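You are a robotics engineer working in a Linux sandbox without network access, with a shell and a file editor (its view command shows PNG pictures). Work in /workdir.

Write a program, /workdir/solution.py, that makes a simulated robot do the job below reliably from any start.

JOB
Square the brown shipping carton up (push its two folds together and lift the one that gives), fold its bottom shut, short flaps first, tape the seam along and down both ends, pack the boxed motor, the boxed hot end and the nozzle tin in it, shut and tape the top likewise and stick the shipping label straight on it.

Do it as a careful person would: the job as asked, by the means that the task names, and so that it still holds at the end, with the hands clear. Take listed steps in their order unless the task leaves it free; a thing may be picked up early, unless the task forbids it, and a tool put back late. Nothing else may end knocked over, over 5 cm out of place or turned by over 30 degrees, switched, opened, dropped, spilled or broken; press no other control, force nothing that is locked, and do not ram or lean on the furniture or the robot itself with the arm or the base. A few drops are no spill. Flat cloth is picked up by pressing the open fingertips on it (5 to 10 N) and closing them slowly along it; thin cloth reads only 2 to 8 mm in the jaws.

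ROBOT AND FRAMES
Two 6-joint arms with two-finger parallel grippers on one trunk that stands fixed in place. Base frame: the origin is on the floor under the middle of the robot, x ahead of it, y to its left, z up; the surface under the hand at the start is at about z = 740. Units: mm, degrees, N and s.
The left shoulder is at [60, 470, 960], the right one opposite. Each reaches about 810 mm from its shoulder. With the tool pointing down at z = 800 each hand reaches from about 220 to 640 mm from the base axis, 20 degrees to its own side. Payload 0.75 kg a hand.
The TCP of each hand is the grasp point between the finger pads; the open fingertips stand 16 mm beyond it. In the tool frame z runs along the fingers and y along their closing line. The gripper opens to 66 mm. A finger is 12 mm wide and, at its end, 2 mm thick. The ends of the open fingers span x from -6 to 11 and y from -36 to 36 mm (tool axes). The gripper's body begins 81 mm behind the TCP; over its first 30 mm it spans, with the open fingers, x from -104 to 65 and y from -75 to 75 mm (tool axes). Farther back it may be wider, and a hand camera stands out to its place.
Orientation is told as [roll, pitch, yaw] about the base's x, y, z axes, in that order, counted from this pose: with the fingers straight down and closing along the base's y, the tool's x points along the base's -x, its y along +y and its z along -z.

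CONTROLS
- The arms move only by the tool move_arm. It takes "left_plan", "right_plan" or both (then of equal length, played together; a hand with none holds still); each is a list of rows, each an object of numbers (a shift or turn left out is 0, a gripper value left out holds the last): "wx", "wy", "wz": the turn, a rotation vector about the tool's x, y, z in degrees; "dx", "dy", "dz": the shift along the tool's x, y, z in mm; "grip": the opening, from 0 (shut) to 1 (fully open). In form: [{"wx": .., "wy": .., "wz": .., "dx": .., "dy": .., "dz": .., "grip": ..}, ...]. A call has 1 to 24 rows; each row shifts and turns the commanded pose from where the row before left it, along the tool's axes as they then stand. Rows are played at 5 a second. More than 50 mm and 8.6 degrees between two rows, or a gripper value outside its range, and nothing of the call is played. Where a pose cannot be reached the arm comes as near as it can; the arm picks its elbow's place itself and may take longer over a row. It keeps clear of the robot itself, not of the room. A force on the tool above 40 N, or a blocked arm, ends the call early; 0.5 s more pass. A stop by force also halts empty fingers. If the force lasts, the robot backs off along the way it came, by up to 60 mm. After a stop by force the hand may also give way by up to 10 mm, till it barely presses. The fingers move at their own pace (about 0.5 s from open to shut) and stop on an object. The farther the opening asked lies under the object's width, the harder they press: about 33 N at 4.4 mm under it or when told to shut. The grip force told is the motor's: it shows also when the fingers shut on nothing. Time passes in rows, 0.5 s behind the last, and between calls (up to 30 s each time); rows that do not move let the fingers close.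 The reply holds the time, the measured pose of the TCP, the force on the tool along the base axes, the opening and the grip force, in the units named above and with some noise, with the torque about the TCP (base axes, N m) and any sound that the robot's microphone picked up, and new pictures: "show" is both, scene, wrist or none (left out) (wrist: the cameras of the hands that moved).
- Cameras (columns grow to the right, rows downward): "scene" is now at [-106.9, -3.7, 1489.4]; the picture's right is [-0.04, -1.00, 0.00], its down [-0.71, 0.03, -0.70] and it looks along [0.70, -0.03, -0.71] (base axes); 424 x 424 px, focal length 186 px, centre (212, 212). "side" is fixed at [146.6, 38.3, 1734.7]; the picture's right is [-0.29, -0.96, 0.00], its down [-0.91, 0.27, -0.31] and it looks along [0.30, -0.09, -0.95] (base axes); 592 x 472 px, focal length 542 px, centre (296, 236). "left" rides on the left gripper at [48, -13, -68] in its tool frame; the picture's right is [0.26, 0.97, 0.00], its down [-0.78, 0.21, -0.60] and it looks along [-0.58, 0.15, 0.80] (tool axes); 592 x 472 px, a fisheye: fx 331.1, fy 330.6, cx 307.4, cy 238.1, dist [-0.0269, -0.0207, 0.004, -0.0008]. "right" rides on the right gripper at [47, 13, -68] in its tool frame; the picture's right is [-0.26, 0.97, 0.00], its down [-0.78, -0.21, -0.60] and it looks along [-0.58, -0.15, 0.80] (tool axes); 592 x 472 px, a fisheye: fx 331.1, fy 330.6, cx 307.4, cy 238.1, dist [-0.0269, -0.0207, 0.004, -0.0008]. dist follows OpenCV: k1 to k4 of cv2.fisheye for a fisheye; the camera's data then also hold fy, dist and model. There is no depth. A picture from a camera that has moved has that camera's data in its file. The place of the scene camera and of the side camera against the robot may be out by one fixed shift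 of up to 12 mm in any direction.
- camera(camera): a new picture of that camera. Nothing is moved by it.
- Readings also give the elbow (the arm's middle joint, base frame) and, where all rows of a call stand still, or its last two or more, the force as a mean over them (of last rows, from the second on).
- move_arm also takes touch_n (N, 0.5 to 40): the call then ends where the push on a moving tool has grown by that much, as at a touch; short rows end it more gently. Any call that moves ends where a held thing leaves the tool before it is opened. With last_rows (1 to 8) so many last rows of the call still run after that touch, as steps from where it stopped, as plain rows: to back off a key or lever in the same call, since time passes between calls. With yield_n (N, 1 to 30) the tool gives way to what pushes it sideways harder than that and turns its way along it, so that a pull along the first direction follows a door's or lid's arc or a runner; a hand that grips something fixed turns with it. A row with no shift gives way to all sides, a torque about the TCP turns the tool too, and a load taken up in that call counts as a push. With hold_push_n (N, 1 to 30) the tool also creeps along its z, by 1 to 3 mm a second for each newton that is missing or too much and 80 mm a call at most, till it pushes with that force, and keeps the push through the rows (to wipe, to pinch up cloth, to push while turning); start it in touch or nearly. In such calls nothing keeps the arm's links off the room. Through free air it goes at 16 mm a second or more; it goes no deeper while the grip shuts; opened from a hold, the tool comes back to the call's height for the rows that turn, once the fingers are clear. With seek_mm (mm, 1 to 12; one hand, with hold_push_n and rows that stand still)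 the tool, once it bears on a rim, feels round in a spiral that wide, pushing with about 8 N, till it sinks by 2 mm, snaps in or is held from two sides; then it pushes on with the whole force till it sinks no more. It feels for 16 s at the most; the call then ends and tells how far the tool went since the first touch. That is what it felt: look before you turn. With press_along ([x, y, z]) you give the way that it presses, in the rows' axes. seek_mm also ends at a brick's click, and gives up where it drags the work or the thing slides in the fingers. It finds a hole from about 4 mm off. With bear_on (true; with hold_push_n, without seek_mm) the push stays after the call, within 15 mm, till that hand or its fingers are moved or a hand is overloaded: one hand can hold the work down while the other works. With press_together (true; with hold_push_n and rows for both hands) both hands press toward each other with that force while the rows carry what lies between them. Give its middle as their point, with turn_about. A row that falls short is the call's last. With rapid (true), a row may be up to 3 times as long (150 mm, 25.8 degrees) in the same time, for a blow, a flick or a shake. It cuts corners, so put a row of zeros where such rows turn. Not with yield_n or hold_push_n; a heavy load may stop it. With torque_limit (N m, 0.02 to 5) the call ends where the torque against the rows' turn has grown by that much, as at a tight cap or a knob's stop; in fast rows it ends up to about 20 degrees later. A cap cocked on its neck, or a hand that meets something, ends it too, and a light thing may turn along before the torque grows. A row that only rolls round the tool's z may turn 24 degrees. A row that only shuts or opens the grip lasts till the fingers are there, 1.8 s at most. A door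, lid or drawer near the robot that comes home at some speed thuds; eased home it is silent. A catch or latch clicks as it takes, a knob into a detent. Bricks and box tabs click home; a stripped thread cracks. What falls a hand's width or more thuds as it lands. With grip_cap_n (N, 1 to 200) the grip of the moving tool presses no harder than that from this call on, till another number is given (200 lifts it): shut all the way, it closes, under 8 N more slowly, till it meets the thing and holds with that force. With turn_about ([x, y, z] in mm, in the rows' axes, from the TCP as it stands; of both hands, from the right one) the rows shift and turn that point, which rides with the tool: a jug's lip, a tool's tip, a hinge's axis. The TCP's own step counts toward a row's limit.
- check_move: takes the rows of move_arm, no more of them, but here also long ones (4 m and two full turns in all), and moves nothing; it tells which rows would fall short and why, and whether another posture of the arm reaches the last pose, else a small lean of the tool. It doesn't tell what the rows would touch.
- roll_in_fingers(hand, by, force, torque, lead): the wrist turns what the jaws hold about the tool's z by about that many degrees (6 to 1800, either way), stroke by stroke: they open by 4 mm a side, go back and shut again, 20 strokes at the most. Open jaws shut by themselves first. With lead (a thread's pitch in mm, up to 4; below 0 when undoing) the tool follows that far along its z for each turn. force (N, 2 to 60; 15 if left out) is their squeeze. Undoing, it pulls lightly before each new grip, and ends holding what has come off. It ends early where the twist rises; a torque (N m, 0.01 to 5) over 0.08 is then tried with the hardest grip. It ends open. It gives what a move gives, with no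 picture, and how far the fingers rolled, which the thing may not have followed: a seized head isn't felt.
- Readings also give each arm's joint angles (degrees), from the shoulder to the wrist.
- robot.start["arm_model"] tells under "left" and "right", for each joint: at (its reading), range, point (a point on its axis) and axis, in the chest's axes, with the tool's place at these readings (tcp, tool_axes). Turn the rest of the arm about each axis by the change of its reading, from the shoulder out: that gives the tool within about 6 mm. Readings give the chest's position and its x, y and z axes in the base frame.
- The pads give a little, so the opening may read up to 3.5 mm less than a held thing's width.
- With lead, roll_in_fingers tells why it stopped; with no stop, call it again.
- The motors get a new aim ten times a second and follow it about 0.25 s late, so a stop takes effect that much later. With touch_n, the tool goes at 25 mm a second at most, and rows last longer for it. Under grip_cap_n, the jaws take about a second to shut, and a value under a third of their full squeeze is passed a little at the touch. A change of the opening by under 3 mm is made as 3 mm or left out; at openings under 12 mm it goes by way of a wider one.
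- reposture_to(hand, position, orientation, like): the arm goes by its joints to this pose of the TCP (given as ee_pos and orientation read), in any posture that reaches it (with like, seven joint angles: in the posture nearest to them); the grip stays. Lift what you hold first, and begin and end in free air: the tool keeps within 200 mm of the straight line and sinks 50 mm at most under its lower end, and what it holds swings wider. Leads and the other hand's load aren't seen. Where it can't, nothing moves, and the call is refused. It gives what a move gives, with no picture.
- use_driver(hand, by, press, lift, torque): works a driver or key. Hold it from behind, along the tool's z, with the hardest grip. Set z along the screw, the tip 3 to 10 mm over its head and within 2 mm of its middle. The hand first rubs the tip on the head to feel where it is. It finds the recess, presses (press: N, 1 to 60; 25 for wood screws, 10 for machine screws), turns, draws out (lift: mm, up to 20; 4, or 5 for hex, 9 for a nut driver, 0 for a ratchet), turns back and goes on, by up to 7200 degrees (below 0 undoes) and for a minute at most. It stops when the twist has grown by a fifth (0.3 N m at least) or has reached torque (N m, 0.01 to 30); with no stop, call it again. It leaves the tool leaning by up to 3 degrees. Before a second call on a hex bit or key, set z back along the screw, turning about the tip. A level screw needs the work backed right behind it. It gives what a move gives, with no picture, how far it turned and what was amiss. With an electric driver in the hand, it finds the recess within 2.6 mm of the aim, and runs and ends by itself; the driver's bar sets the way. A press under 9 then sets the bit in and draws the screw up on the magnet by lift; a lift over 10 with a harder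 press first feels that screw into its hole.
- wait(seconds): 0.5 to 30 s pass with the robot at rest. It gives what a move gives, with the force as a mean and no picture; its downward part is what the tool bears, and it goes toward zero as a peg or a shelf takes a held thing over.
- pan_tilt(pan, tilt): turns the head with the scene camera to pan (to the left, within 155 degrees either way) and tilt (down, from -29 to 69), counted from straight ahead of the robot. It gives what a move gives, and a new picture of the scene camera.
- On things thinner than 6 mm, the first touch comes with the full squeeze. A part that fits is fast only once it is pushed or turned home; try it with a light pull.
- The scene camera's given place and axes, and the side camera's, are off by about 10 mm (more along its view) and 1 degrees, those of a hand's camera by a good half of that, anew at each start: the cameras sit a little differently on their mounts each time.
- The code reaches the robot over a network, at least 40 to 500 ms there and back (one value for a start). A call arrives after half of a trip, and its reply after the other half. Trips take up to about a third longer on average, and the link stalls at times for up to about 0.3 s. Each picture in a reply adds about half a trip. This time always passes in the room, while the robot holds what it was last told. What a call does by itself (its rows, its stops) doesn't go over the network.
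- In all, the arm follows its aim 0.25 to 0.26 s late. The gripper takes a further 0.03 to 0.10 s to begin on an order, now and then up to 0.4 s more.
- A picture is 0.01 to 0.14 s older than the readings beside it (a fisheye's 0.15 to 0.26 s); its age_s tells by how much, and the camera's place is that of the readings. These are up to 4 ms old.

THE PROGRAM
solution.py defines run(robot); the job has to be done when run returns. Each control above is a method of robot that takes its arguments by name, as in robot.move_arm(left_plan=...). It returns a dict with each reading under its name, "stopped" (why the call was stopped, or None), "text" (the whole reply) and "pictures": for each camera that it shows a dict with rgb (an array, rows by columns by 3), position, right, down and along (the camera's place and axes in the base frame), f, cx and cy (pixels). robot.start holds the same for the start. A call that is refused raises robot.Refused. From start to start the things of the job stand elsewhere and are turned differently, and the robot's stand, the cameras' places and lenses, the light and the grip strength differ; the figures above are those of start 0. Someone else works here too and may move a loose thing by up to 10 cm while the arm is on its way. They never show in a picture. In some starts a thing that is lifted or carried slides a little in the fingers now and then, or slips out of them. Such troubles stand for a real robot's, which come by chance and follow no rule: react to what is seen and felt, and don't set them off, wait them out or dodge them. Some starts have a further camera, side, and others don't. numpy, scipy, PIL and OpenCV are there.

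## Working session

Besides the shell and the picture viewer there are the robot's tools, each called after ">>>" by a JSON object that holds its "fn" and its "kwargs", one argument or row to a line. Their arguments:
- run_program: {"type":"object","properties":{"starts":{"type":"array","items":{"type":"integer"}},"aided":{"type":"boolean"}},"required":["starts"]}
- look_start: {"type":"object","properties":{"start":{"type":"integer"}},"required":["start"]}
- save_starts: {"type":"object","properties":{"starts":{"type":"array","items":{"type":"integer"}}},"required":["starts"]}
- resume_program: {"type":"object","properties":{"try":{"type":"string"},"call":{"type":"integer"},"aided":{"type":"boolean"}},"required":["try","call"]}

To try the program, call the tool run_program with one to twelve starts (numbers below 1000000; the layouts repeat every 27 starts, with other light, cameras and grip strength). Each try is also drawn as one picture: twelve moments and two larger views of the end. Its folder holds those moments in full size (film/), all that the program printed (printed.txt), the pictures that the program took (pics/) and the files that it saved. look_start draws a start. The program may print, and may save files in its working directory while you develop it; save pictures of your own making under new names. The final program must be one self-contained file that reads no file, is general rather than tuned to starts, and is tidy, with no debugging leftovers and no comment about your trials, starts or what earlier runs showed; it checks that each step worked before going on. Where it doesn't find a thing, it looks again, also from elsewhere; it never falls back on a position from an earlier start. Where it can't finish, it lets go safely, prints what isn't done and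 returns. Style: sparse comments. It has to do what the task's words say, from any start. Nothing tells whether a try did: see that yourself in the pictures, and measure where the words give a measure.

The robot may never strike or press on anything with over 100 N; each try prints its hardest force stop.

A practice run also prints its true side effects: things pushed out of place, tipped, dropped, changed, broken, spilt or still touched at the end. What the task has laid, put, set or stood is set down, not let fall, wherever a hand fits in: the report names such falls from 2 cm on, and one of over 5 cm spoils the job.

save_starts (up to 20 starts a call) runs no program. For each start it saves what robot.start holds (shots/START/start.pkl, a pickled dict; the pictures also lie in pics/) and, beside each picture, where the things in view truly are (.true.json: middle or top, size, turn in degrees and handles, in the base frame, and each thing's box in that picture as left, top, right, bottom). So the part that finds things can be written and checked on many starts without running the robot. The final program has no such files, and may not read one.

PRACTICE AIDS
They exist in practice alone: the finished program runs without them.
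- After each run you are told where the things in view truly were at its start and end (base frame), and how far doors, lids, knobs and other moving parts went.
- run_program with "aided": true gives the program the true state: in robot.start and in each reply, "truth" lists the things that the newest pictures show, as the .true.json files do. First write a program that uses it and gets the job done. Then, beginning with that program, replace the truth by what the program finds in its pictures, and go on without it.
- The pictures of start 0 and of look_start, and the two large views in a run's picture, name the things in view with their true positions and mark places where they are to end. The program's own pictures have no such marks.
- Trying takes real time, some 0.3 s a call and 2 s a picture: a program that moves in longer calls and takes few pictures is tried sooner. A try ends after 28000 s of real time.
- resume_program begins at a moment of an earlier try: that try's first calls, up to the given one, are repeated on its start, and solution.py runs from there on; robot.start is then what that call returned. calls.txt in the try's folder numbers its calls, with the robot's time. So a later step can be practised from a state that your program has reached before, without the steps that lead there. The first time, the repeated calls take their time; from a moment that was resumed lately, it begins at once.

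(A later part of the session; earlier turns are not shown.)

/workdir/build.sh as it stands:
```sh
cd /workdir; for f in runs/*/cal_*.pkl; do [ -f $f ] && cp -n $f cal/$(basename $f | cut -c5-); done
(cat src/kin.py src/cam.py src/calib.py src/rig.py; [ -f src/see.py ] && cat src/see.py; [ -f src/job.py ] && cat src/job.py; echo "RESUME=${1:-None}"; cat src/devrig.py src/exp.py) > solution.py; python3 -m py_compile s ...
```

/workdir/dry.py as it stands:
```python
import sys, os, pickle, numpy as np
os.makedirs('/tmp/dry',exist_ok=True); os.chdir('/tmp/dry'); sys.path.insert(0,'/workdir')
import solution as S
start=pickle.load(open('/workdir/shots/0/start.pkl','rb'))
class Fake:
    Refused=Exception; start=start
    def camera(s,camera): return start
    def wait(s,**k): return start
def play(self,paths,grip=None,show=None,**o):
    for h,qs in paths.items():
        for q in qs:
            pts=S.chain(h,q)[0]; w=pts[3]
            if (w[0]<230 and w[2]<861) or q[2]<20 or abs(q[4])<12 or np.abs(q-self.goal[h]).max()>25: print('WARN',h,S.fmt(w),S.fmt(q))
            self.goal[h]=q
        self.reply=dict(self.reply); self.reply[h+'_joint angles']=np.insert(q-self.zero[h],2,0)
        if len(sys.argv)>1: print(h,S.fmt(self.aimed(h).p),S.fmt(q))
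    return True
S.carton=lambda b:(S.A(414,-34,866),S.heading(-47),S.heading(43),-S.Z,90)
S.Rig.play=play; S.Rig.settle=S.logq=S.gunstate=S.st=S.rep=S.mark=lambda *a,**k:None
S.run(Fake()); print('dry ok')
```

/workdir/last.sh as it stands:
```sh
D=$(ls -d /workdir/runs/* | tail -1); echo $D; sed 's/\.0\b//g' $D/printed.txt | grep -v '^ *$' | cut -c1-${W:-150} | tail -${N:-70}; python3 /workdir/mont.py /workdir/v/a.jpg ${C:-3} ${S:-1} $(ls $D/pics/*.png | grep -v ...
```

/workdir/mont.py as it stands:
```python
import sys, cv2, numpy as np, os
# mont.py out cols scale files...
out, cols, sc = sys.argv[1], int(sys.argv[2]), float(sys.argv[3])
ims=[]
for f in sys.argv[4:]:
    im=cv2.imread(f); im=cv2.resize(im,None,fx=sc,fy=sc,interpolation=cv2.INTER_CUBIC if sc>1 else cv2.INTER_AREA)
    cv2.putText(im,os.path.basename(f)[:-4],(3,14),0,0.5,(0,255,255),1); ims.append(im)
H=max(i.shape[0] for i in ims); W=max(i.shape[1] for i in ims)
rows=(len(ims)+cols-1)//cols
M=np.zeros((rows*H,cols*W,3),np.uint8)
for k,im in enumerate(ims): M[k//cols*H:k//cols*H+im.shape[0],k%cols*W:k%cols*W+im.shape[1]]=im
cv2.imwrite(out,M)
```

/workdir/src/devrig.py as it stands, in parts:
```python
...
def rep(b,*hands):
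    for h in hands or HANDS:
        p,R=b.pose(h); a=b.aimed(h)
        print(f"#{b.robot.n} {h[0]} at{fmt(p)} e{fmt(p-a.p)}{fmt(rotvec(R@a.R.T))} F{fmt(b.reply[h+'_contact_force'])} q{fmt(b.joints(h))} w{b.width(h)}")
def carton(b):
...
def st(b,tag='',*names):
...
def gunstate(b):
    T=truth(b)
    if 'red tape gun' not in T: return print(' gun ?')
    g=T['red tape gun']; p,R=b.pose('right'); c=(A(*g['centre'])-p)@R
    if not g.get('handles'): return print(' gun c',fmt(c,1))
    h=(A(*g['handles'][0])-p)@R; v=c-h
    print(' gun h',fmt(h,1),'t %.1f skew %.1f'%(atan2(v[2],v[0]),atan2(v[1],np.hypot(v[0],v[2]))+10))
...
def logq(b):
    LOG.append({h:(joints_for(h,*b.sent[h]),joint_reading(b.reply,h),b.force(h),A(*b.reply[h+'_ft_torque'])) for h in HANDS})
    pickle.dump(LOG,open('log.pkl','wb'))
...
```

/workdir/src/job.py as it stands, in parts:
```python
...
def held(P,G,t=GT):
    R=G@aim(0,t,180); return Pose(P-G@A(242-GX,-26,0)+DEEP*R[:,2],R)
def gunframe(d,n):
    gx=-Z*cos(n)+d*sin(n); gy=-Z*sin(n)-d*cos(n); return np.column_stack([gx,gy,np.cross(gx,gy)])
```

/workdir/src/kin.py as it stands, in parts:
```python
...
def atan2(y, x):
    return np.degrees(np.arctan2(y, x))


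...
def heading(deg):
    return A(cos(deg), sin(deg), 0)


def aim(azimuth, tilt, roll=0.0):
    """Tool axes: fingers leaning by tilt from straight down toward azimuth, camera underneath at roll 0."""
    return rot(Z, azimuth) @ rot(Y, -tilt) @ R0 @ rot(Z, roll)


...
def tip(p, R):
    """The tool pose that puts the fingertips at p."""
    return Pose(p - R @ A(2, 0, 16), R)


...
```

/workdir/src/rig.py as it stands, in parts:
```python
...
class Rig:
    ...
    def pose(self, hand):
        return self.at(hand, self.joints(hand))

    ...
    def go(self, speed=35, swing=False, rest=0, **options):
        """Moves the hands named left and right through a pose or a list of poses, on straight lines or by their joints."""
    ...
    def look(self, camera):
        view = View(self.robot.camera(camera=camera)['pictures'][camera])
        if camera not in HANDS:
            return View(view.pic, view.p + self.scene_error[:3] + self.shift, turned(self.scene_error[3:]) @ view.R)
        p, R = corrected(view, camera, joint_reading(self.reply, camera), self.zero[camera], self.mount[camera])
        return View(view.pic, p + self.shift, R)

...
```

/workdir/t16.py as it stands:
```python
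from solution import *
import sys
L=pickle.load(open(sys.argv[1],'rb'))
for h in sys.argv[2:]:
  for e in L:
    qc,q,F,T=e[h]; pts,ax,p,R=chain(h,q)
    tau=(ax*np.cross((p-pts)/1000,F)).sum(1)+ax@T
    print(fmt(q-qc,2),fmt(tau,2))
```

View /workdir/v/a.jpg

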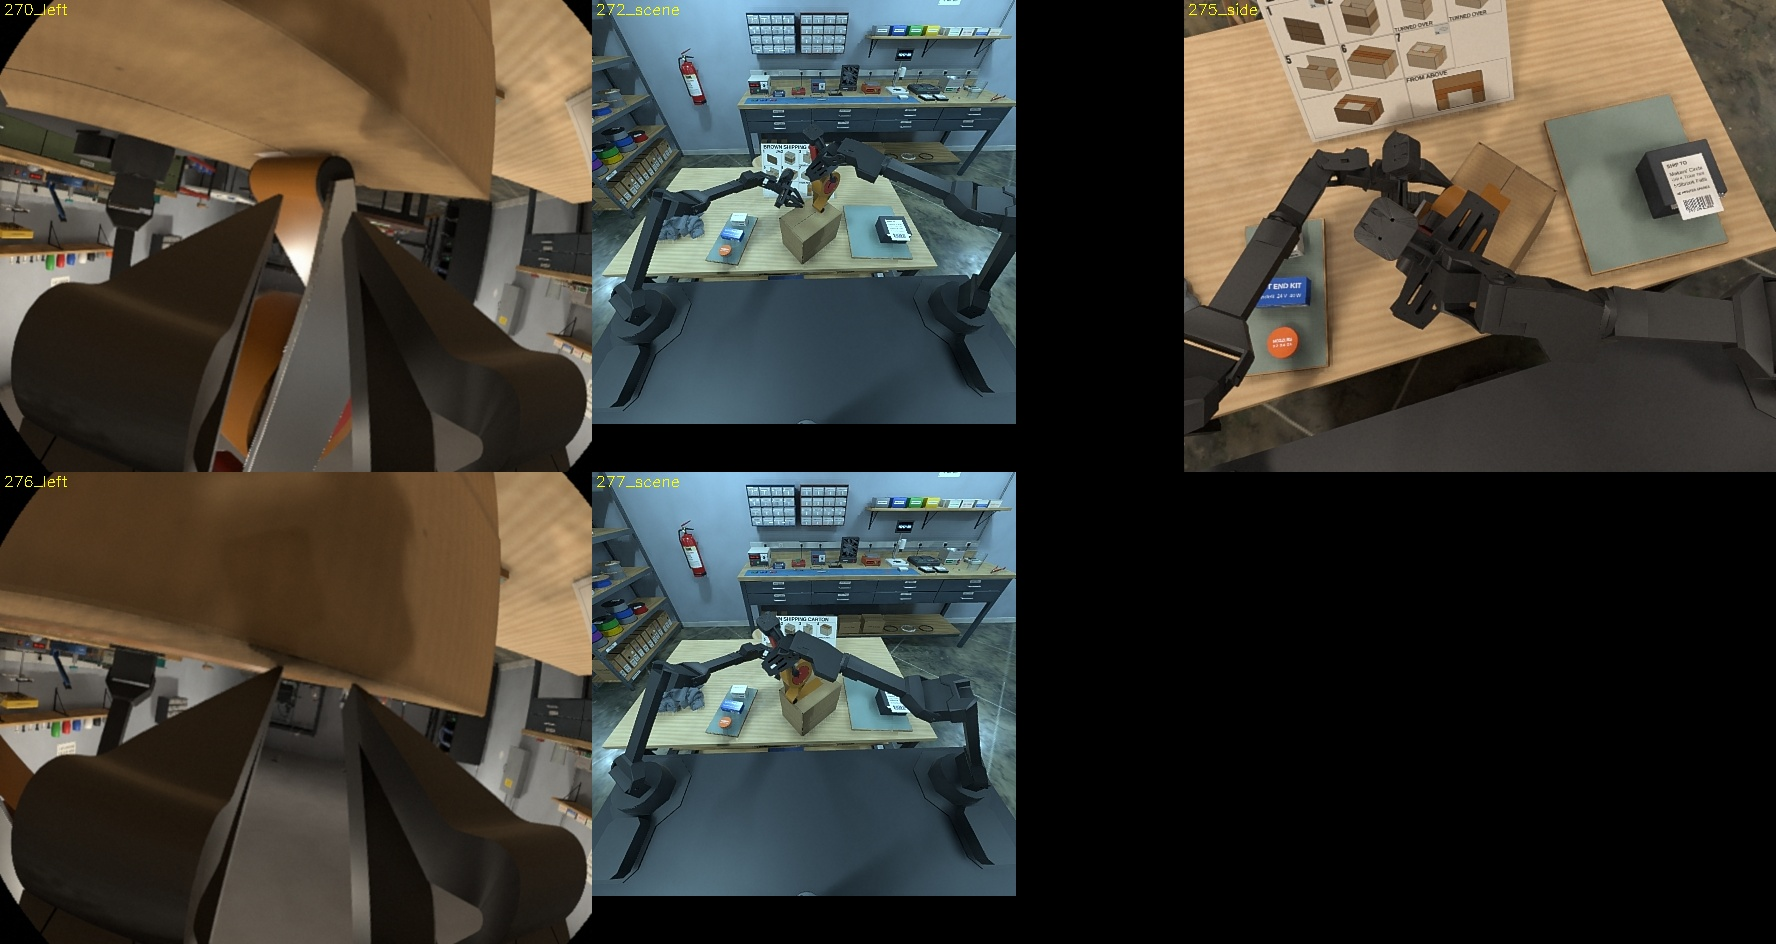

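```bash
cd /workdir && cat dev.py | head -40; python3 - <<'E'
import cv2,numpy as np
a=cv2.imread('runs/062_start0/pics/275_side.png')[120:290,220:400]
b=cv2.imread('runs/062_start0/pics/277_scene.png')[170:270,160:266]
c=cv2.imread('runs/062_start0/pics/270_left.png')[110:280,220:400]
cv2.imwrite('v/a.jpg',np.hstack([cv2.resize(x,(540,510),interpolation=cv2.INTER_CUBIC) for x in (a,b,c)]))
E
```

```text
import json, glob, pickle, os, sys
exec(open('/workdir/src/kin.py').read()); exec(open('/workdir/src/cam.py').read())
np.set_printoptions(precision=1,suppress=True,linewidth=160)
def loadpic(f):
    d=json.load(open(f[:-4]+'.json')); d['rgb']=cv2.imread(f)[...,::-1].copy(); return d
def top(v,x0,x1,y0,y1,z,s=1.0,grid=50):
    xs=np.arange(x1,x0,-1/s); ys=np.arange(y1,y0,-1/s)
    P=np.stack([*np.meshgrid(xs,ys,indexing='ij'),np.full((len(xs),len(ys)),z)],-1)
    im=v.sample(P)[...,::-1].copy()
    if grid:
        for x in range(int(np.ceil(x0/grid))*grid,int(x1),grid):
            cv2.putText(im,str(x),(0,int((x1-x)*s)),0,.4,(255,255,0),1)
            for y in range(int(np.ceil(y0/grid))*grid,int(y1),grid):
                cv2.drawMarker(im,(int((y1-y)*s),int((x1-x)*s)),(255,255,0),0,5,1)
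                cv2.putText(im,str(y),(int((y1-y)*s),10),0,.4,(255,255,0),1)
    return im
def true_of(i):
    T={}
    for f in glob.glob(f'/workdir/shots/{i}/pics/*.true.json'):
        for t in json.load(open(f))['things']: T[t['name'].replace('brown shipping carton', 'c').replace(' flap', '')]=t
    return T
```

View /workdir/v/a.jpg

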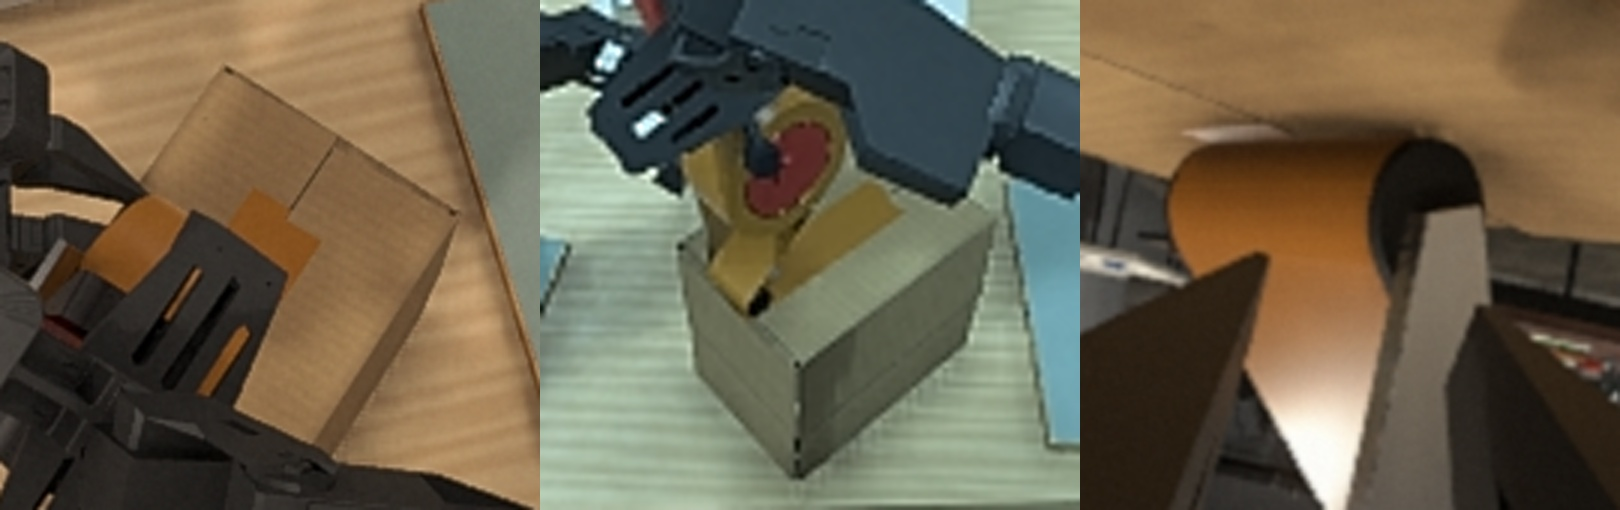

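```bash
cd /workdir; cat > src/exp.py <<'E'
def exp(b):
    c,l,w,h,a=carton(b); az=atan2(l[1],l[0]); l=heading(az); w=np.cross(Z,l); c[2]=919.5; d=-l
    def g(s,z,n): return held(c+s*d+z*Z+4*w,gunframe(d,n),49)
    def to(*a,pic=0):
        b.go(right=[g(*x) for x in a],speed=8); rep(b,'right'); st(b,a[-1])
        if pic: b.look('scene')
    to((110,12,-15),(165,14,-5),pic=1)
    to((160,-15,-10),(140,-45,-20),pic=1)
    to((110,-50,-25),pic=1)
    to((105,-55,-5),pic=1)
    to((150,-50,0),(150,60,0),pic=1)
    to((0,120,0),pic=1)
E
sh build.sh "('062_start0',221)"; python3 dry.py
cat > crop.py <<'E'
import sys,cv2,glob,os,numpy as np
# crop.py cam x0 y0 x1 y1 scale cols [n]
cam=sys.argv[1]; x0,y0,x1,y1=map(int,sys.argv[2:6]); s=float(sys.argv[6]); cols=int(sys.argv[7]); n=int(sys.argv[8]) if len(sys.argv)>8 else 99
D=os.environ.get('D') or sorted(glob.glob('/workdir/runs/*'))[-1]
ims=[]
for f in sorted(glob.glob(f'{D}/pics/*_{cam}.png'))[-n:]:
    im=cv2.resize(cv2.imread(f)[y0:y1,x0:x1],None,fx=s,fy=s,interpolation=cv2.INTER_CUBIC); cv2.putText(im,os.path.basename(f)[:3],(3,14),0,.5,(0,255,255),1); ims.append(im)
while len(ims)%cols: ims.append(ims[0]*0)
cv2.imwrite('/workdir/v/a.jpg',np.vstack([np.hstack(ims[i:i+cols]) for i in range(0,len(ims),cols)]))
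E
```

```text
Traceback (most recent call last):
  File "/workdir/dry.py", line 20, in <module>
    S.run(Fake()); print('dry ok')
    ~~~~~^^^^^^^^
  File "/workdir/solution.py", line 545, in run
    try: exp(b)
         ~~~^^^
  File "/workdir/solution.py", line 558, in exp
    to((0,120,0),pic=1)
    ~~^^^^^^^^^^^^^^^^^
  File "/workdir/solution.py", line 551, in to
    b.go(right=[g(*x) for x in a],speed=8); rep(b,'right'); st(b,a[-1])
    ~~~~^^^^^^^^^^^^^^^^^^^^^^^^^^^^^^^^^^
  File "/workdir/solution.py", line 373, in go
    marks = [chain(h, leg(t))[2:] for t in np.linspace(0, 1, 5)]
                      ~~~^^^
  File "/workdir/solution.py", line 394, in <lambda>
    return lambda t: reach(Pose(p + (pose.p - p) * t, R @ turned(w * t))) if t else q0
                     ~~~~~^^^^^^^^^^^^^^^^^^^^^^^^^^^^^^^^^^^^^^^^^^^^^^^
  File "/workdir/solution.py", line 386, in reach
    raise Trouble(f'the {hand} hand cannot reach {target.p.round()}')
solution.Trouble: the right hand cannot reach [ 440.  -45. 1224.]
```

```bash
cd /workdir && sed -i 's/    to((0,120,0),pic=1)/    b.go(right=g(100,60,0)-130*w); b.look("scene"); st(b)/' src/exp.py; sh build.sh "('062_start0',221)"; python3 dry.py
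```

```text
dry ok
```

>>> {"fn": "resume_program", "kwargs": {
  "try": "062_start0",
  "call": 221,
  "aided": true
}}

```text
start 0: the program ran to its end; ended at 488 s after 12 calls; force stops 0; side effects: ct gun is still touched; carton back bottom is still touched; picture: runs/063_start0/film.png
truly, at the start (base frame, mm): brown shipping carton middle [442.0, 99.0, 742.0], turned -83.0 degrees; boxed motor middle [524.0, 314.0, 775.0], turned -95.0 degrees; brown shipping carton inside top [398.0, 94.0, 818.0], turned -83.0 degrees; boxed hot end middle [433.0, 330.0, 769.0], turned -104.0 degrees; nozzle tin middle [344.0, 342.0, 766.0], turned -100.0 degrees; shipping label middle [396.0, -428.0, 829.0], turned -93.0 degrees; brown shipping carton back bottom flap middle [373.0, -61.0, 751.0], turned to 0.0 degrees (shut 90.0, open 0.0); brown shipping carton back wall middle [461.0, -50.0, 751.0], turned to 178.0 degrees (shut 90.0, open 0.0); brown shipping carton front bottom flap middle [354.0, 88.0, 742.0], turned to 0.0 degrees (shut 90.0, open 0.0); brown shipping carton left bottom flap middle [354.0, 123.0, 748.0], turned to 0.0 degrees (shut 90.0, open 0.0); brown shipping carton back top flap middle [550.0, -38.0, 751.0], turned to 0.0 degrees (shut 90.0, open 0.0); red tape gun middle [466.0, -283.0, 783.0], turned -1.0 degrees; order board middle [435.0, 330.0, 747.0], turned -100.0 degrees; brown shipping carton left wall middle [438.0, 134.0, 748.0], turned to 2.0 degrees (shut 90.0, open 0.0); brown shipping carton front top flap middle [531.0, 110.0, 742.0], turned to 0.0 degrees (shut 90.0, open 0.0); brown shipping carton left top flap middle [522.0, 145.0, 748.0], turned to 0.0 degrees (shut 90.0, open 0.0)
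truly, at the end (base frame, mm): brown shipping carton middle [354.0, -86.0, 866.0], turned -49.0 degrees; boxed motor middle [524.0, 314.0, 775.0], turned -95.0 degrees; brown shipping carton inside top [412.0, -36.0, 911.0], turned -49.0 degrees; boxed hot end middle [433.0, 330.0, 769.0], turned -104.0 degrees; nozzle tin middle [344.0, 342.0, 766.0], turned -100.0 degrees; shipping label middle [396.0, -428.0, 829.0], turned -93.0 degrees; brown shipping carton back bottom flap middle [446.0, -16.0, 917.0], turned to 90.3 degrees (shut 90.0, open 0.0); brown shipping carton back wall middle [474.0, 9.0, 866.0], turned to 92.5 degrees (shut 90.0, open 0.0); red tape gun middle [282.0, -81.0, 1126.0], turned 165.0 degrees; brown shipping carton left bottom flap middle [365.0, 17.0, 913.0], turned to 90.0 degrees (shut 90.0, open 0.0); brown shipping carton front bottom flap middle [383.0, -61.0, 917.0], turned to 90.3 degrees (shut 90.0, open 0.0); brown shipping carton left wall middle [341.0, 47.0, 866.0], turned to 87.5 degrees (shut 90.0, open 0.0); brown shipping carton left top flap middle [341.0, 47.0, 782.0], turned to -0.7 degrees (shut 90.0, open 0.0); brown shipping carton front top flap middle [355.0, -85.0, 778.0], turned to 1.9 degrees (shut 90.0, open 0.0); carton leaflet middle [812.0, 8.0, 873.0], turned -93.0 degrees; order board middle [435.0, 330.0, 747.0], turned -100.0 degrees
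truly, parts that move: brown shipping carton back bottom flap turns from 90 (shut) to 0 (open) degrees: 0 at the start, 0 to 90.3 on the way, 90.3 at the end; brown shipping carton back wall turns from 90 (shut) to 0 (open) degrees: 178 at the start, 92.5 to 178 on the way, 92.5 at the end; brown shipping carton front bottom flap turns from 90 (shut) to 0 (open) degrees: 0 at the start, 0 to 90.3 on the way, 90.3 at the end; brown shipping carton left bottom flap turns from 90 (shut) to 0 (open) degrees: 0 at the start, 0 to 90 on the way, 90 at the end; brown shipping carton back top flap turns from 90 (shut) to 0 (open) degrees: 0 at the start, 0 to 0 on the way, 0 at the end; brown shipping carton left wall turns from 90 (shut) to 0 (open) degrees: 2 at the start, 2 to 87.5 on the way, 87.5 at the end; brown shipping carton front top flap turns from 90 (shut) to 0 (open) degrees: 0 at the start, 0 to 3.5 on the way, 1.9 at the end; brown shipping carton left top flap turns from 90 (shut) to 0 (open) degrees: 0 at the start, -0.7 to 0 on the way, -0.7 at the end
#222 r at[319 91 1125] e[-3 3 5][1 -1 -0] F[1 6 0] q[73 37 31 -25 78 28] w21.8
 T (165, 14, -5) bb=90 fb=90 ft=2 lb=90 rb=90 a=87 c[414 -38 866] l-49/-0 hz-1.00
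#224 r at[305 106 1066] e[-1 1 9][1 -1 -0] F[-2 -10 -5] q[78 43 34 -39 78 30] w21.8
 T (140, -45, -20) bb=90 fb=90 ft=2 lb=90 rb=90 a=87 c[414 -38 866] l-49/-0 hz-1.00
#226 r at[300 103 1053] e[-15 9 5][2 -0 1] F[4 26 3] q[79 41 40 -42 76 31] w21.8
 T (110, -50, -25) bb=90 fb=90 ft=2 lb=90 rb=90 a=87 c[414 -39 866] l-49/-0 hz-1.00
#228 r at[337 57 1069] e[-24 15 18][4 1 1] F[1 16 6] q[69 23 66 -24 54 35] w22.0
 T (105, -55, -5) bb=90 fb=90 ft=2 lb=90 rb=90 a=88 c[414 -39 866] l-49/-0 hz-1.00
#230 r at[338 65 1171] e[-4 2 6][1 -1 -0] F[-4 -9 -8] q[68 39 17 -18 86 23] w22.0
 T (150, 60, 0) bb=90 fb=90 ft=2 lb=90 rb=90 a=88 c[414 -38 866] l-49/-0 hz-1.00
 T  bb=90 fb=90 ft=2 lb=90 rb=90 a=88 c[414 -38 866] l-49/-0 hz-1.00
MARK end 233
```

```bash
cd /workdir && python3 crop.py scene 150 170 270 280 4 3 6
```

```text
(no output)
```

View /workdir/v/a.jpg

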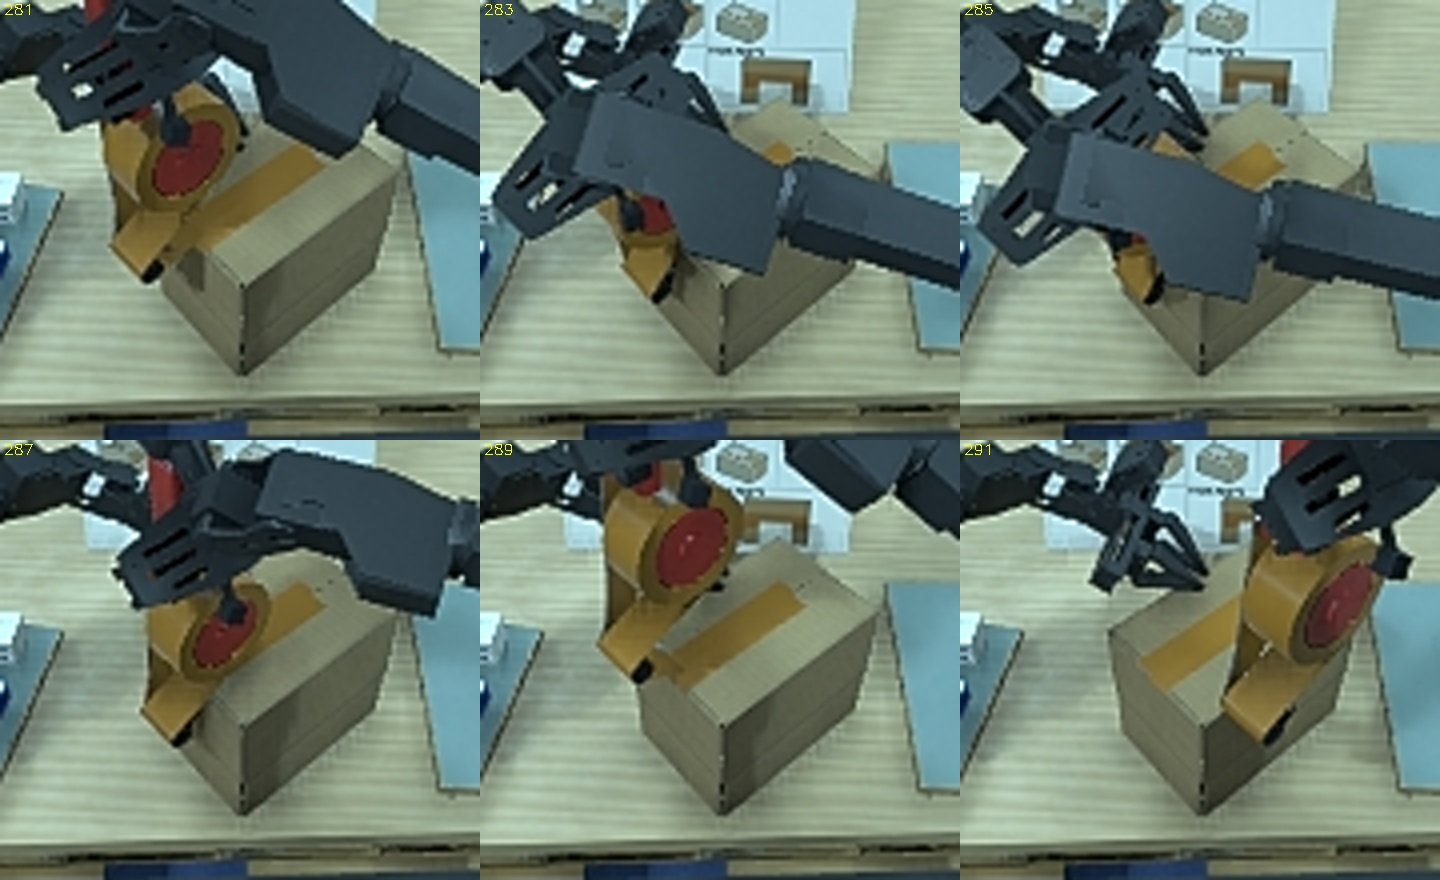

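```bash
cd /workdir; cat > src/exp.py <<'E'
def exp(b):
    c,l,w,h,a=carton(b); az=atan2(l[1],l[0]); l=heading(az); w=np.cross(Z,l); c[2]=919.5; d=-l
    def g(s,z,n): return held(c+s*d+z*Z+4*w,gunframe(d,n),49)
    for s in (-108,-92,-76,-60):
        b.go(right=g(s,-30,8),speed=8); rep(b,'right'); st(b,s); logq(b); gunstate(b)
        b.go(right=[g(-135,-30,8),g(-165,15,8)],speed=15); b.look('side'); logq(b)
        b.go(right=g(-135,-30,8),speed=15)
E
sh build.sh "('061_start0',202)"; python3 dry.py
```

```text
dry ok
```

>>> {"fn": "resume_program", "kwargs": {
  "try": "061_start0",
  "call": 202,
  "aided": true
}}

```text
start 0: the program ran to its end; ended at 474 s after 16 calls; force stops 0; side effects: ct gun is still touched; carton back bottom is still touched; carton front bottom is still touched; picture: runs/064_start0/film.png
truly, at the start (base frame, mm): brown shipping carton middle [442.0, 99.0, 742.0], turned -83.0 degrees; boxed motor middle [524.0, 314.0, 775.0], turned -95.0 degrees; brown shipping carton inside top [398.0, 94.0, 818.0], turned -83.0 degrees; boxed hot end middle [433.0, 330.0, 769.0], turned -104.0 degrees; nozzle tin middle [344.0, 342.0, 766.0], turned -100.0 degrees; shipping label middle [396.0, -428.0, 829.0], turned -93.0 degrees; brown shipping carton back bottom flap middle [373.0, -61.0, 751.0], turned to 0.0 degrees (shut 90.0, open 0.0); brown shipping carton back wall middle [461.0, -50.0, 751.0], turned to 178.0 degrees (shut 90.0, open 0.0); brown shipping carton front bottom flap middle [354.0, 88.0, 742.0], turned to 0.0 degrees (shut 90.0, open 0.0); brown shipping carton left bottom flap middle [354.0, 123.0, 748.0], turned to 0.0 degrees (shut 90.0, open 0.0); brown shipping carton back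 top flap middle [550.0, -38.0, 751.0], turned to 0.0 degrees (shut 90.0, open 0.0); red tape gun middle [466.0, -283.0, 783.0], turned -1.0 degrees; order board middle [435.0, 330.0, 747.0], turned -100.0 degrees; brown shipping carton left wall middle [438.0, 134.0, 748.0], turned to 2.0 degrees (shut 90.0, open 0.0); brown shipping carton front top flap middle [531.0, 110.0, 742.0], turned to 0.0 degrees (shut 90.0, open 0.0); brown shipping carton left top flap middle [522.0, 145.0, 748.0], turned to 0.0 degrees (shut 90.0, open 0.0)
truly, at the end (base frame, mm): brown shipping carton middle [354.0, -85.0, 866.0], turned -49.0 degrees; boxed motor middle [524.0, 314.0, 775.0], turned -95.0 degrees; brown shipping carton inside top [412.0, -35.0, 911.0], turned -49.0 degrees; boxed hot end middle [433.0, 330.0, 769.0], turned -104.0 degrees; nozzle tin middle [344.0, 342.0, 766.0], turned -100.0 degrees; shipping label middle [396.0, -428.0, 829.0], turned -93.0 degrees; brown shipping carton left bottom flap middle [365.0, 17.0, 913.0], turned to 89.9 degrees (shut 90.0, open 0.0); brown shipping carton front bottom flap middle [383.0, -61.0, 917.0], turned to 89.6 degrees (shut 90.0, open 0.0); brown shipping carton back bottom flap middle [445.0, -15.0, 917.0], turned to 90.2 degrees (shut 90.0, open 0.0); red tape gun middle [544.0, -195.0, 1019.0], turned 135.0 degrees; brown shipping carton left wall middle [341.0, 47.0, 866.0], turned to 87.4 degrees (shut 90.0, open 0.0); brown shipping carton back wall middle [474.0, 10.0, 866.0], turned to 92.6 degrees (shut 90.0, open 0.0); brown shipping carton right bottom flap middle [463.0, -93.0, 913.0], turned to 89.9 degrees (shut 90.0, open 0.0); brown shipping carton left top flap middle [341.0, 47.0, 782.0],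 turned to -0.7 degrees (shut 90.0, open 0.0); brown shipping carton right wall middle [487.0, -123.0, 866.0], turned to 87.4 degrees (shut 90.0, open 0.0); brown shipping carton front top flap middle [355.0, -85.0, 778.0], turned to 1.8 degrees (shut 90.0, open 0.0)
truly, parts that move: brown shipping carton back bottom flap turns from 90 (shut) to 0 (open) degrees: 0 at the start, 0 to 90.3 on the way, 90.2 at the end; brown shipping carton back wall turns from 90 (shut) to 0 (open) degrees: 178 at the start, 92.6 to 178 on the way, 92.6 at the end; brown shipping carton front bottom flap turns from 90 (shut) to 0 (open) degrees: 0 at the start, 0 to 90.3 on the way, 89.6 at the end; brown shipping carton left bottom flap turns from 90 (shut) to 0 (open) degrees: 0 at the start, 0 to 90 on the way, 89.9 at the end; brown shipping carton back top flap turns from 90 (shut) to 0 (open) degrees: 0 at the start, 0 to 0 on the way, 0 at the end; brown shipping carton left wall turns from 90 (shut) to 0 (open) degrees: 2 at the start, 2 to 87.4 on the way, 87.4 at the end; brown shipping carton front top flap turns from 90 (shut) to 0 (open) degrees: 0 at the start, 0 to 1.9 on the way, 1.8 at the end; brown shipping carton left top flap turns from 90 (shut) to 0 (open) degrees: 0 at the start, -0.7 to 0 on the way, -0.7 at the end
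#203 r at[534 -163 1071] e[7 -12 2][-1 -2 0] F[-6 -5 -8] q[28 16 76 17 50 -17] w21.8
 T -108 bb=90 fb=90 ft=2 lb=90 rb=90 a=87 c[414 -38 866] l-49/-0 hz-1.00
 gun h [-22.9 -5.4 -46.3] t 48.0 skew -0.2
#207 r at[531 -158 1068] e[14 -19 -1][-2 -2 0] F[17 3 -0] q[30 15 76 14 49 -15] w22.0
 T -92 bb=90 fb=90 ft=2 lb=90 rb=90 a=87 c[414 -38 866] l-49/-0 hz-1.00
 gun h [-23.3 -4.7 -46.2] t 48.3 skew -0.6
#211 r at[525 -152 1069] e[18 -25 0][-3 -3 0] F[18 2 -1] q[31 15 77 13 48 -13] w22.3
 T -76 bb=90 fb=90 ft=2 lb=90 rb=90 a=87 c[414 -38 866] l-49/-0 hz-1.00
 gun h [-23.0 -1.0 -44.7] t 48.3 skew -3.3
#215 r at[517 -143 1069] e[21 -28 -0][-3 -4 0] F[17 2 -1] q[33 14 78 11 47 -11] w23.2
 T -60 bb=90 fb=90 ft=2 lb=90 rb=90 a=87 c[414 -38 866] l-49/-0 hz-1.00
 gun h [-22.1 1.0 -43.4] t 48.4 skew -6.1
MARK end 218
```

```bash
cd /workdir && python3 crop.py side 300 100 400 210 4 4 4; python3 t16.py runs/064_start0/log.pkl right
```

```text
[-1.29 0.11 1.11 -0.56 0.39 -1.54] [-0.69 3.38 4.41 -1.27 1.81 -0.36]
[-0.21 -0.01 0.70 -0.10 0.82 0.58] [0.74 3.08 4.88 -0.56 2.86 -0.01]
[-2.35 1.71 -0.23 -0.75 0.84 -2.94] [-3.55 1.95 -2.51 -1.29 -2.61 -0.41]
[-0.11 -0.01 0.70 -0.10 0.72 0.78] [0.81 2.65 3.56 -0.31 2.03 0.00]
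[-3.03 1.46 0.01 -0.89 0.69 -3.85] [-4.40 2.41 -2.29 -1.74 -2.71 -0.51]
[-0.21 -0.31 1.30 0.10 0.42 0.28] [1.54 3.20 5.27 -0.39 3.14 -0.02]
[-3.44 1.40 0.22 -1.04 0.53 -4.65] [-4.33 2.32 -2.01 -1.91 -2.41 -0.64]
[-0.31 -0.21 1.00 0.10 0.62 0.28] [0.98 3.64 5.55 -0.47 3.19 0.07]
```

View /workdir/v/a.jpg

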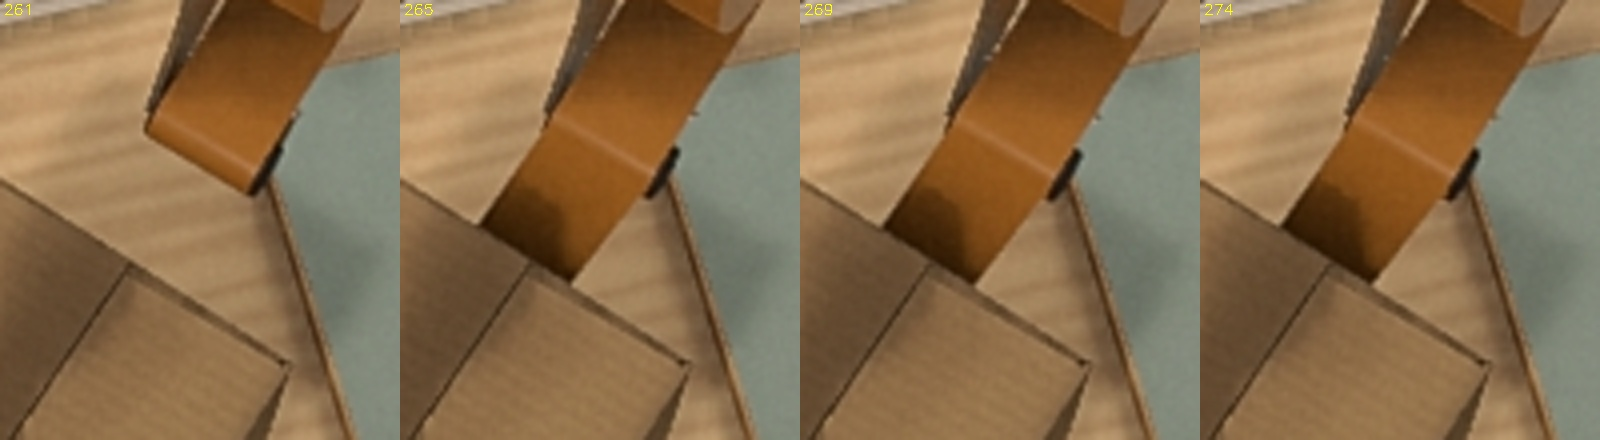

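```bash
cd /workdir; cat > src/exp.py <<'E'
def exp(b):
    b.look('scene')
    c,l,w,h,a=carton(b); az=atan2(l[1],l[0]); l=heading(az); w=np.cross(Z,l); c[2]=919.5; d=-l
    def g(s,z,n): return held(c+s*d+z*Z+4*w,gunframe(d,n),49)
    def to(*a,pic=0):
        b.go(right=[g(*x) for x in a],speed=10); rep(b,'right'); st(b,a[-1])
        if pic: b.look('side'); b.look('scene')
    gunstate(b)
    to((-135,35,8),(-70,35,8),pic=1)
    to((-70,-5,0))
    side=tip(c+58*w,aim(az-55,55))
    b.go(left=[b.pose('left')+30*Z,side+30*Z],grip=.3); b.go(left=side-15*Z,speed=10)
    to((-40,-5,0),(-10,5,0),(20,12,10),(50,19,20),pic=1)
    to((60,35,20),(60,30,45),(60,18,45),(60,35,20),(90,35,20),pic=1)
    to((90,55,20),(130,55,20),pic=1)
E
sh build.sh "('064_start0',218)"; python3 dry.py
```

```text
dry ok
```

>>> {"fn": "resume_program", "kwargs": {
  "try": "064_start0",
  "call": 218,
  "aided": true
}}

```text
start 0: the program ran to its end; ended at 499 s after 17 calls; force stops 0; side effects: ct gun is still touched; carton back bottom is still touched; picture: runs/065_start0/film.png
truly, at the start (base frame, mm): brown shipping carton middle [442.0, 99.0, 742.0], turned -83.0 degrees; boxed motor middle [524.0, 314.0, 775.0], turned -95.0 degrees; brown shipping carton inside top [398.0, 94.0, 818.0], turned -83.0 degrees; boxed hot end middle [433.0, 330.0, 769.0], turned -104.0 degrees; nozzle tin middle [344.0, 342.0, 766.0], turned -100.0 degrees; shipping label middle [396.0, -428.0, 829.0], turned -93.0 degrees; brown shipping carton back bottom flap middle [373.0, -61.0, 751.0], turned to 0.0 degrees (shut 90.0, open 0.0); brown shipping carton back wall middle [461.0, -50.0, 751.0], turned to 178.0 degrees (shut 90.0, open 0.0); brown shipping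 carton front bottom flap middle [354.0, 88.0, 742.0], turned to 0.0 degrees (shut 90.0, open 0.0); brown shipping carton left bottom flap middle [354.0, 123.0, 748.0], turned to 0.0 degrees (shut 90.0, open 0.0); brown shipping carton back top flap middle [550.0, -38.0, 751.0], turned to 0.0 degrees (shut 90.0, open 0.0); red tape gun middle [466.0, -283.0, 783.0], turned -1.0 degrees; order board middle [435.0, 330.0, 747.0], turned -100.0 degrees; brown shipping carton left wall middle [438.0, 134.0, 748.0], turned to 2.0 degrees (shut 90.0, open 0.0); brown shipping carton front top flap middle [531.0, 110.0, 742.0], turned to 0.0 degrees (shut 90.0, open 0.0); brown shipping carton left top flap middle [522.0, 145.0, 748.0], turned to 0.0 degrees (shut 90.0, open 0.0)
truly, at the end (base frame, mm): brown shipping carton middle [353.0, -86.0, 866.0], turned -49.0 degrees; boxed motor middle [524.0, 314.0, 775.0], turned -95.0 degrees; brown shipping carton inside top [411.0, -36.0, 911.0], turned -49.0 degrees; boxed hot end middle [433.0, 330.0, 769.0], turned -104.0 degrees; nozzle tin middle [344.0, 342.0, 766.0], turned -100.0 degrees; shipping label middle [396.0, -428.0, 829.0], turned -93.0 degrees; brown shipping carton back bottom flap middle [445.0, -16.0, 917.0], turned to 90.3 degrees (shut 90.0, open 0.0); brown shipping carton back wall middle [473.0, 9.0, 866.0], turned to 92.6 degrees (shut 90.0, open 0.0); red tape gun middle [391.0, -10.0, 1097.0], turned 134.0 degrees; brown shipping carton right bottom flap middle [462.0, -93.0, 913.0], turned to 90.0 degrees (shut 90.0, open 0.0); brown shipping carton left bottom flap middle [364.0, 16.0, 913.0], turned to 90.0 degrees (shut 90.0, open 0.0); brown shipping carton front bottom flap middle [382.0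, -61.0, 917.0], turned to 90.3 degrees (shut 90.0, open 0.0); brown shipping carton right wall middle [486.0, -123.0, 866.0], turned to 87.4 degrees (shut 90.0, open 0.0); brown shipping carton left wall middle [340.0, 46.0, 866.0], turned to 87.4 degrees (shut 90.0, open 0.0); brown shipping carton left top flap middle [340.0, 47.0, 782.0], turned to -0.7 degrees (shut 90.0, open 0.0); brown shipping carton front top flap middle [354.0, -85.0, 778.0], turned to 2.6 degrees (shut 90.0, open 0.0)
truly, parts that move: brown shipping carton back bottom flap turns from 90 (shut) to 0 (open) degrees: 0 at the start, 0 to 90.3 on the way, 90.3 at the end; brown shipping carton back wall turns from 90 (shut) to 0 (open) degrees: 178 at the start, 92.6 to 178 on the way, 92.6 at the end; brown shipping carton front bottom flap turns from 90 (shut) to 0 (open) degrees: 0 at the start, 0 to 90.3 on the way, 90.3 at the end; brown shipping carton left bottom flap turns from 90 (shut) to 0 (open) degrees: 0 at the start, 0 to 90 on the way, 90 at the end; brown shipping carton back top flap turns from 90 (shut) to 0 (open) degrees: 0 at the start, 0 to 0 on the way, 0 at the end; brown shipping carton left wall turns from 90 (shut) to 0 (open) degrees: 2 at the start, 2 to 87.4 on the way, 87.4 at the end; brown shipping carton front top flap turns from 90 (shut) to 0 (open) degrees: 0 at the start, 0 to 3.8 on the way, 2.6 at the end; brown shipping carton left top flap turns from 90 (shut) to 0 (open) degrees: 0 at the start, -0.7 to 0 on the way, -0.7 at the end
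 gun h [-21.1 -4.1 -44.0] t 48.2 skew -0.6
#220 r at[503 -123 1134] e[0 -1 -0][-0 -0 -0] F[15 8 2] q[35 16 64 11 60 -5] w21.8
 T (-70, 35, 8) bb=90 fb=90 ft=2 lb=90 rb=90 a=87 c[414 -38 866] l-49/-0 hz-1.00
#223 r at[486 -106 1119] e[1 -4 20][2 -2 -1] F[10 6 9] q[41 13 72 -0 52 1] w22.0
 T (-70, -5, 0) bb=90 fb=90 ft=2 lb=90 rb=90 a=87 c[414 -38 866] l-49/-0 hz-1.00
#226 r at[448 -60 1103] e[1 -2 -0][-0 -1 -0] F[11 10 -0] q[42 14 74 18 51 2] w21.8
 T (50, 19, 20) bb=90 fb=90 ft=3 lb=90 rb=90 a=87 c[413 -38 866] l-49/-0 hz-1.00
#230 r at[420 -30 1125] e[-1 -2 6][-0 -1 0] F[-8 -9 -10] q[47 15 69 13 53 10] w21.8
 T (90, 35, 20) bb=90 fb=90 ft=3 lb=90 rb=90 a=87 c[413 -38 866] l-49/-0 hz-1.00
#233 r at[394 -0 1146] e[-2 -2 6][0 -1 0] F[-9 -11 -10] q[52 16 62 8 57 17] w21.8
 T (130, 55, 20) bb=90 fb=90 ft=3 lb=90 rb=90 a=87 c[413 -38 866] l-49/-0 hz-1.00
MARK end 235
```

```bash
cd /workdir && python3 crop.py scene 170 170 270 270 4 4 4; cp v/a.jpg v/b.jpg; python3 crop.py side 200 120 400 320 2 4 4; python3 mont.py v/a.jpg 1 1 v/a.jpg v/b.jpg
```

```text
(no output)
```

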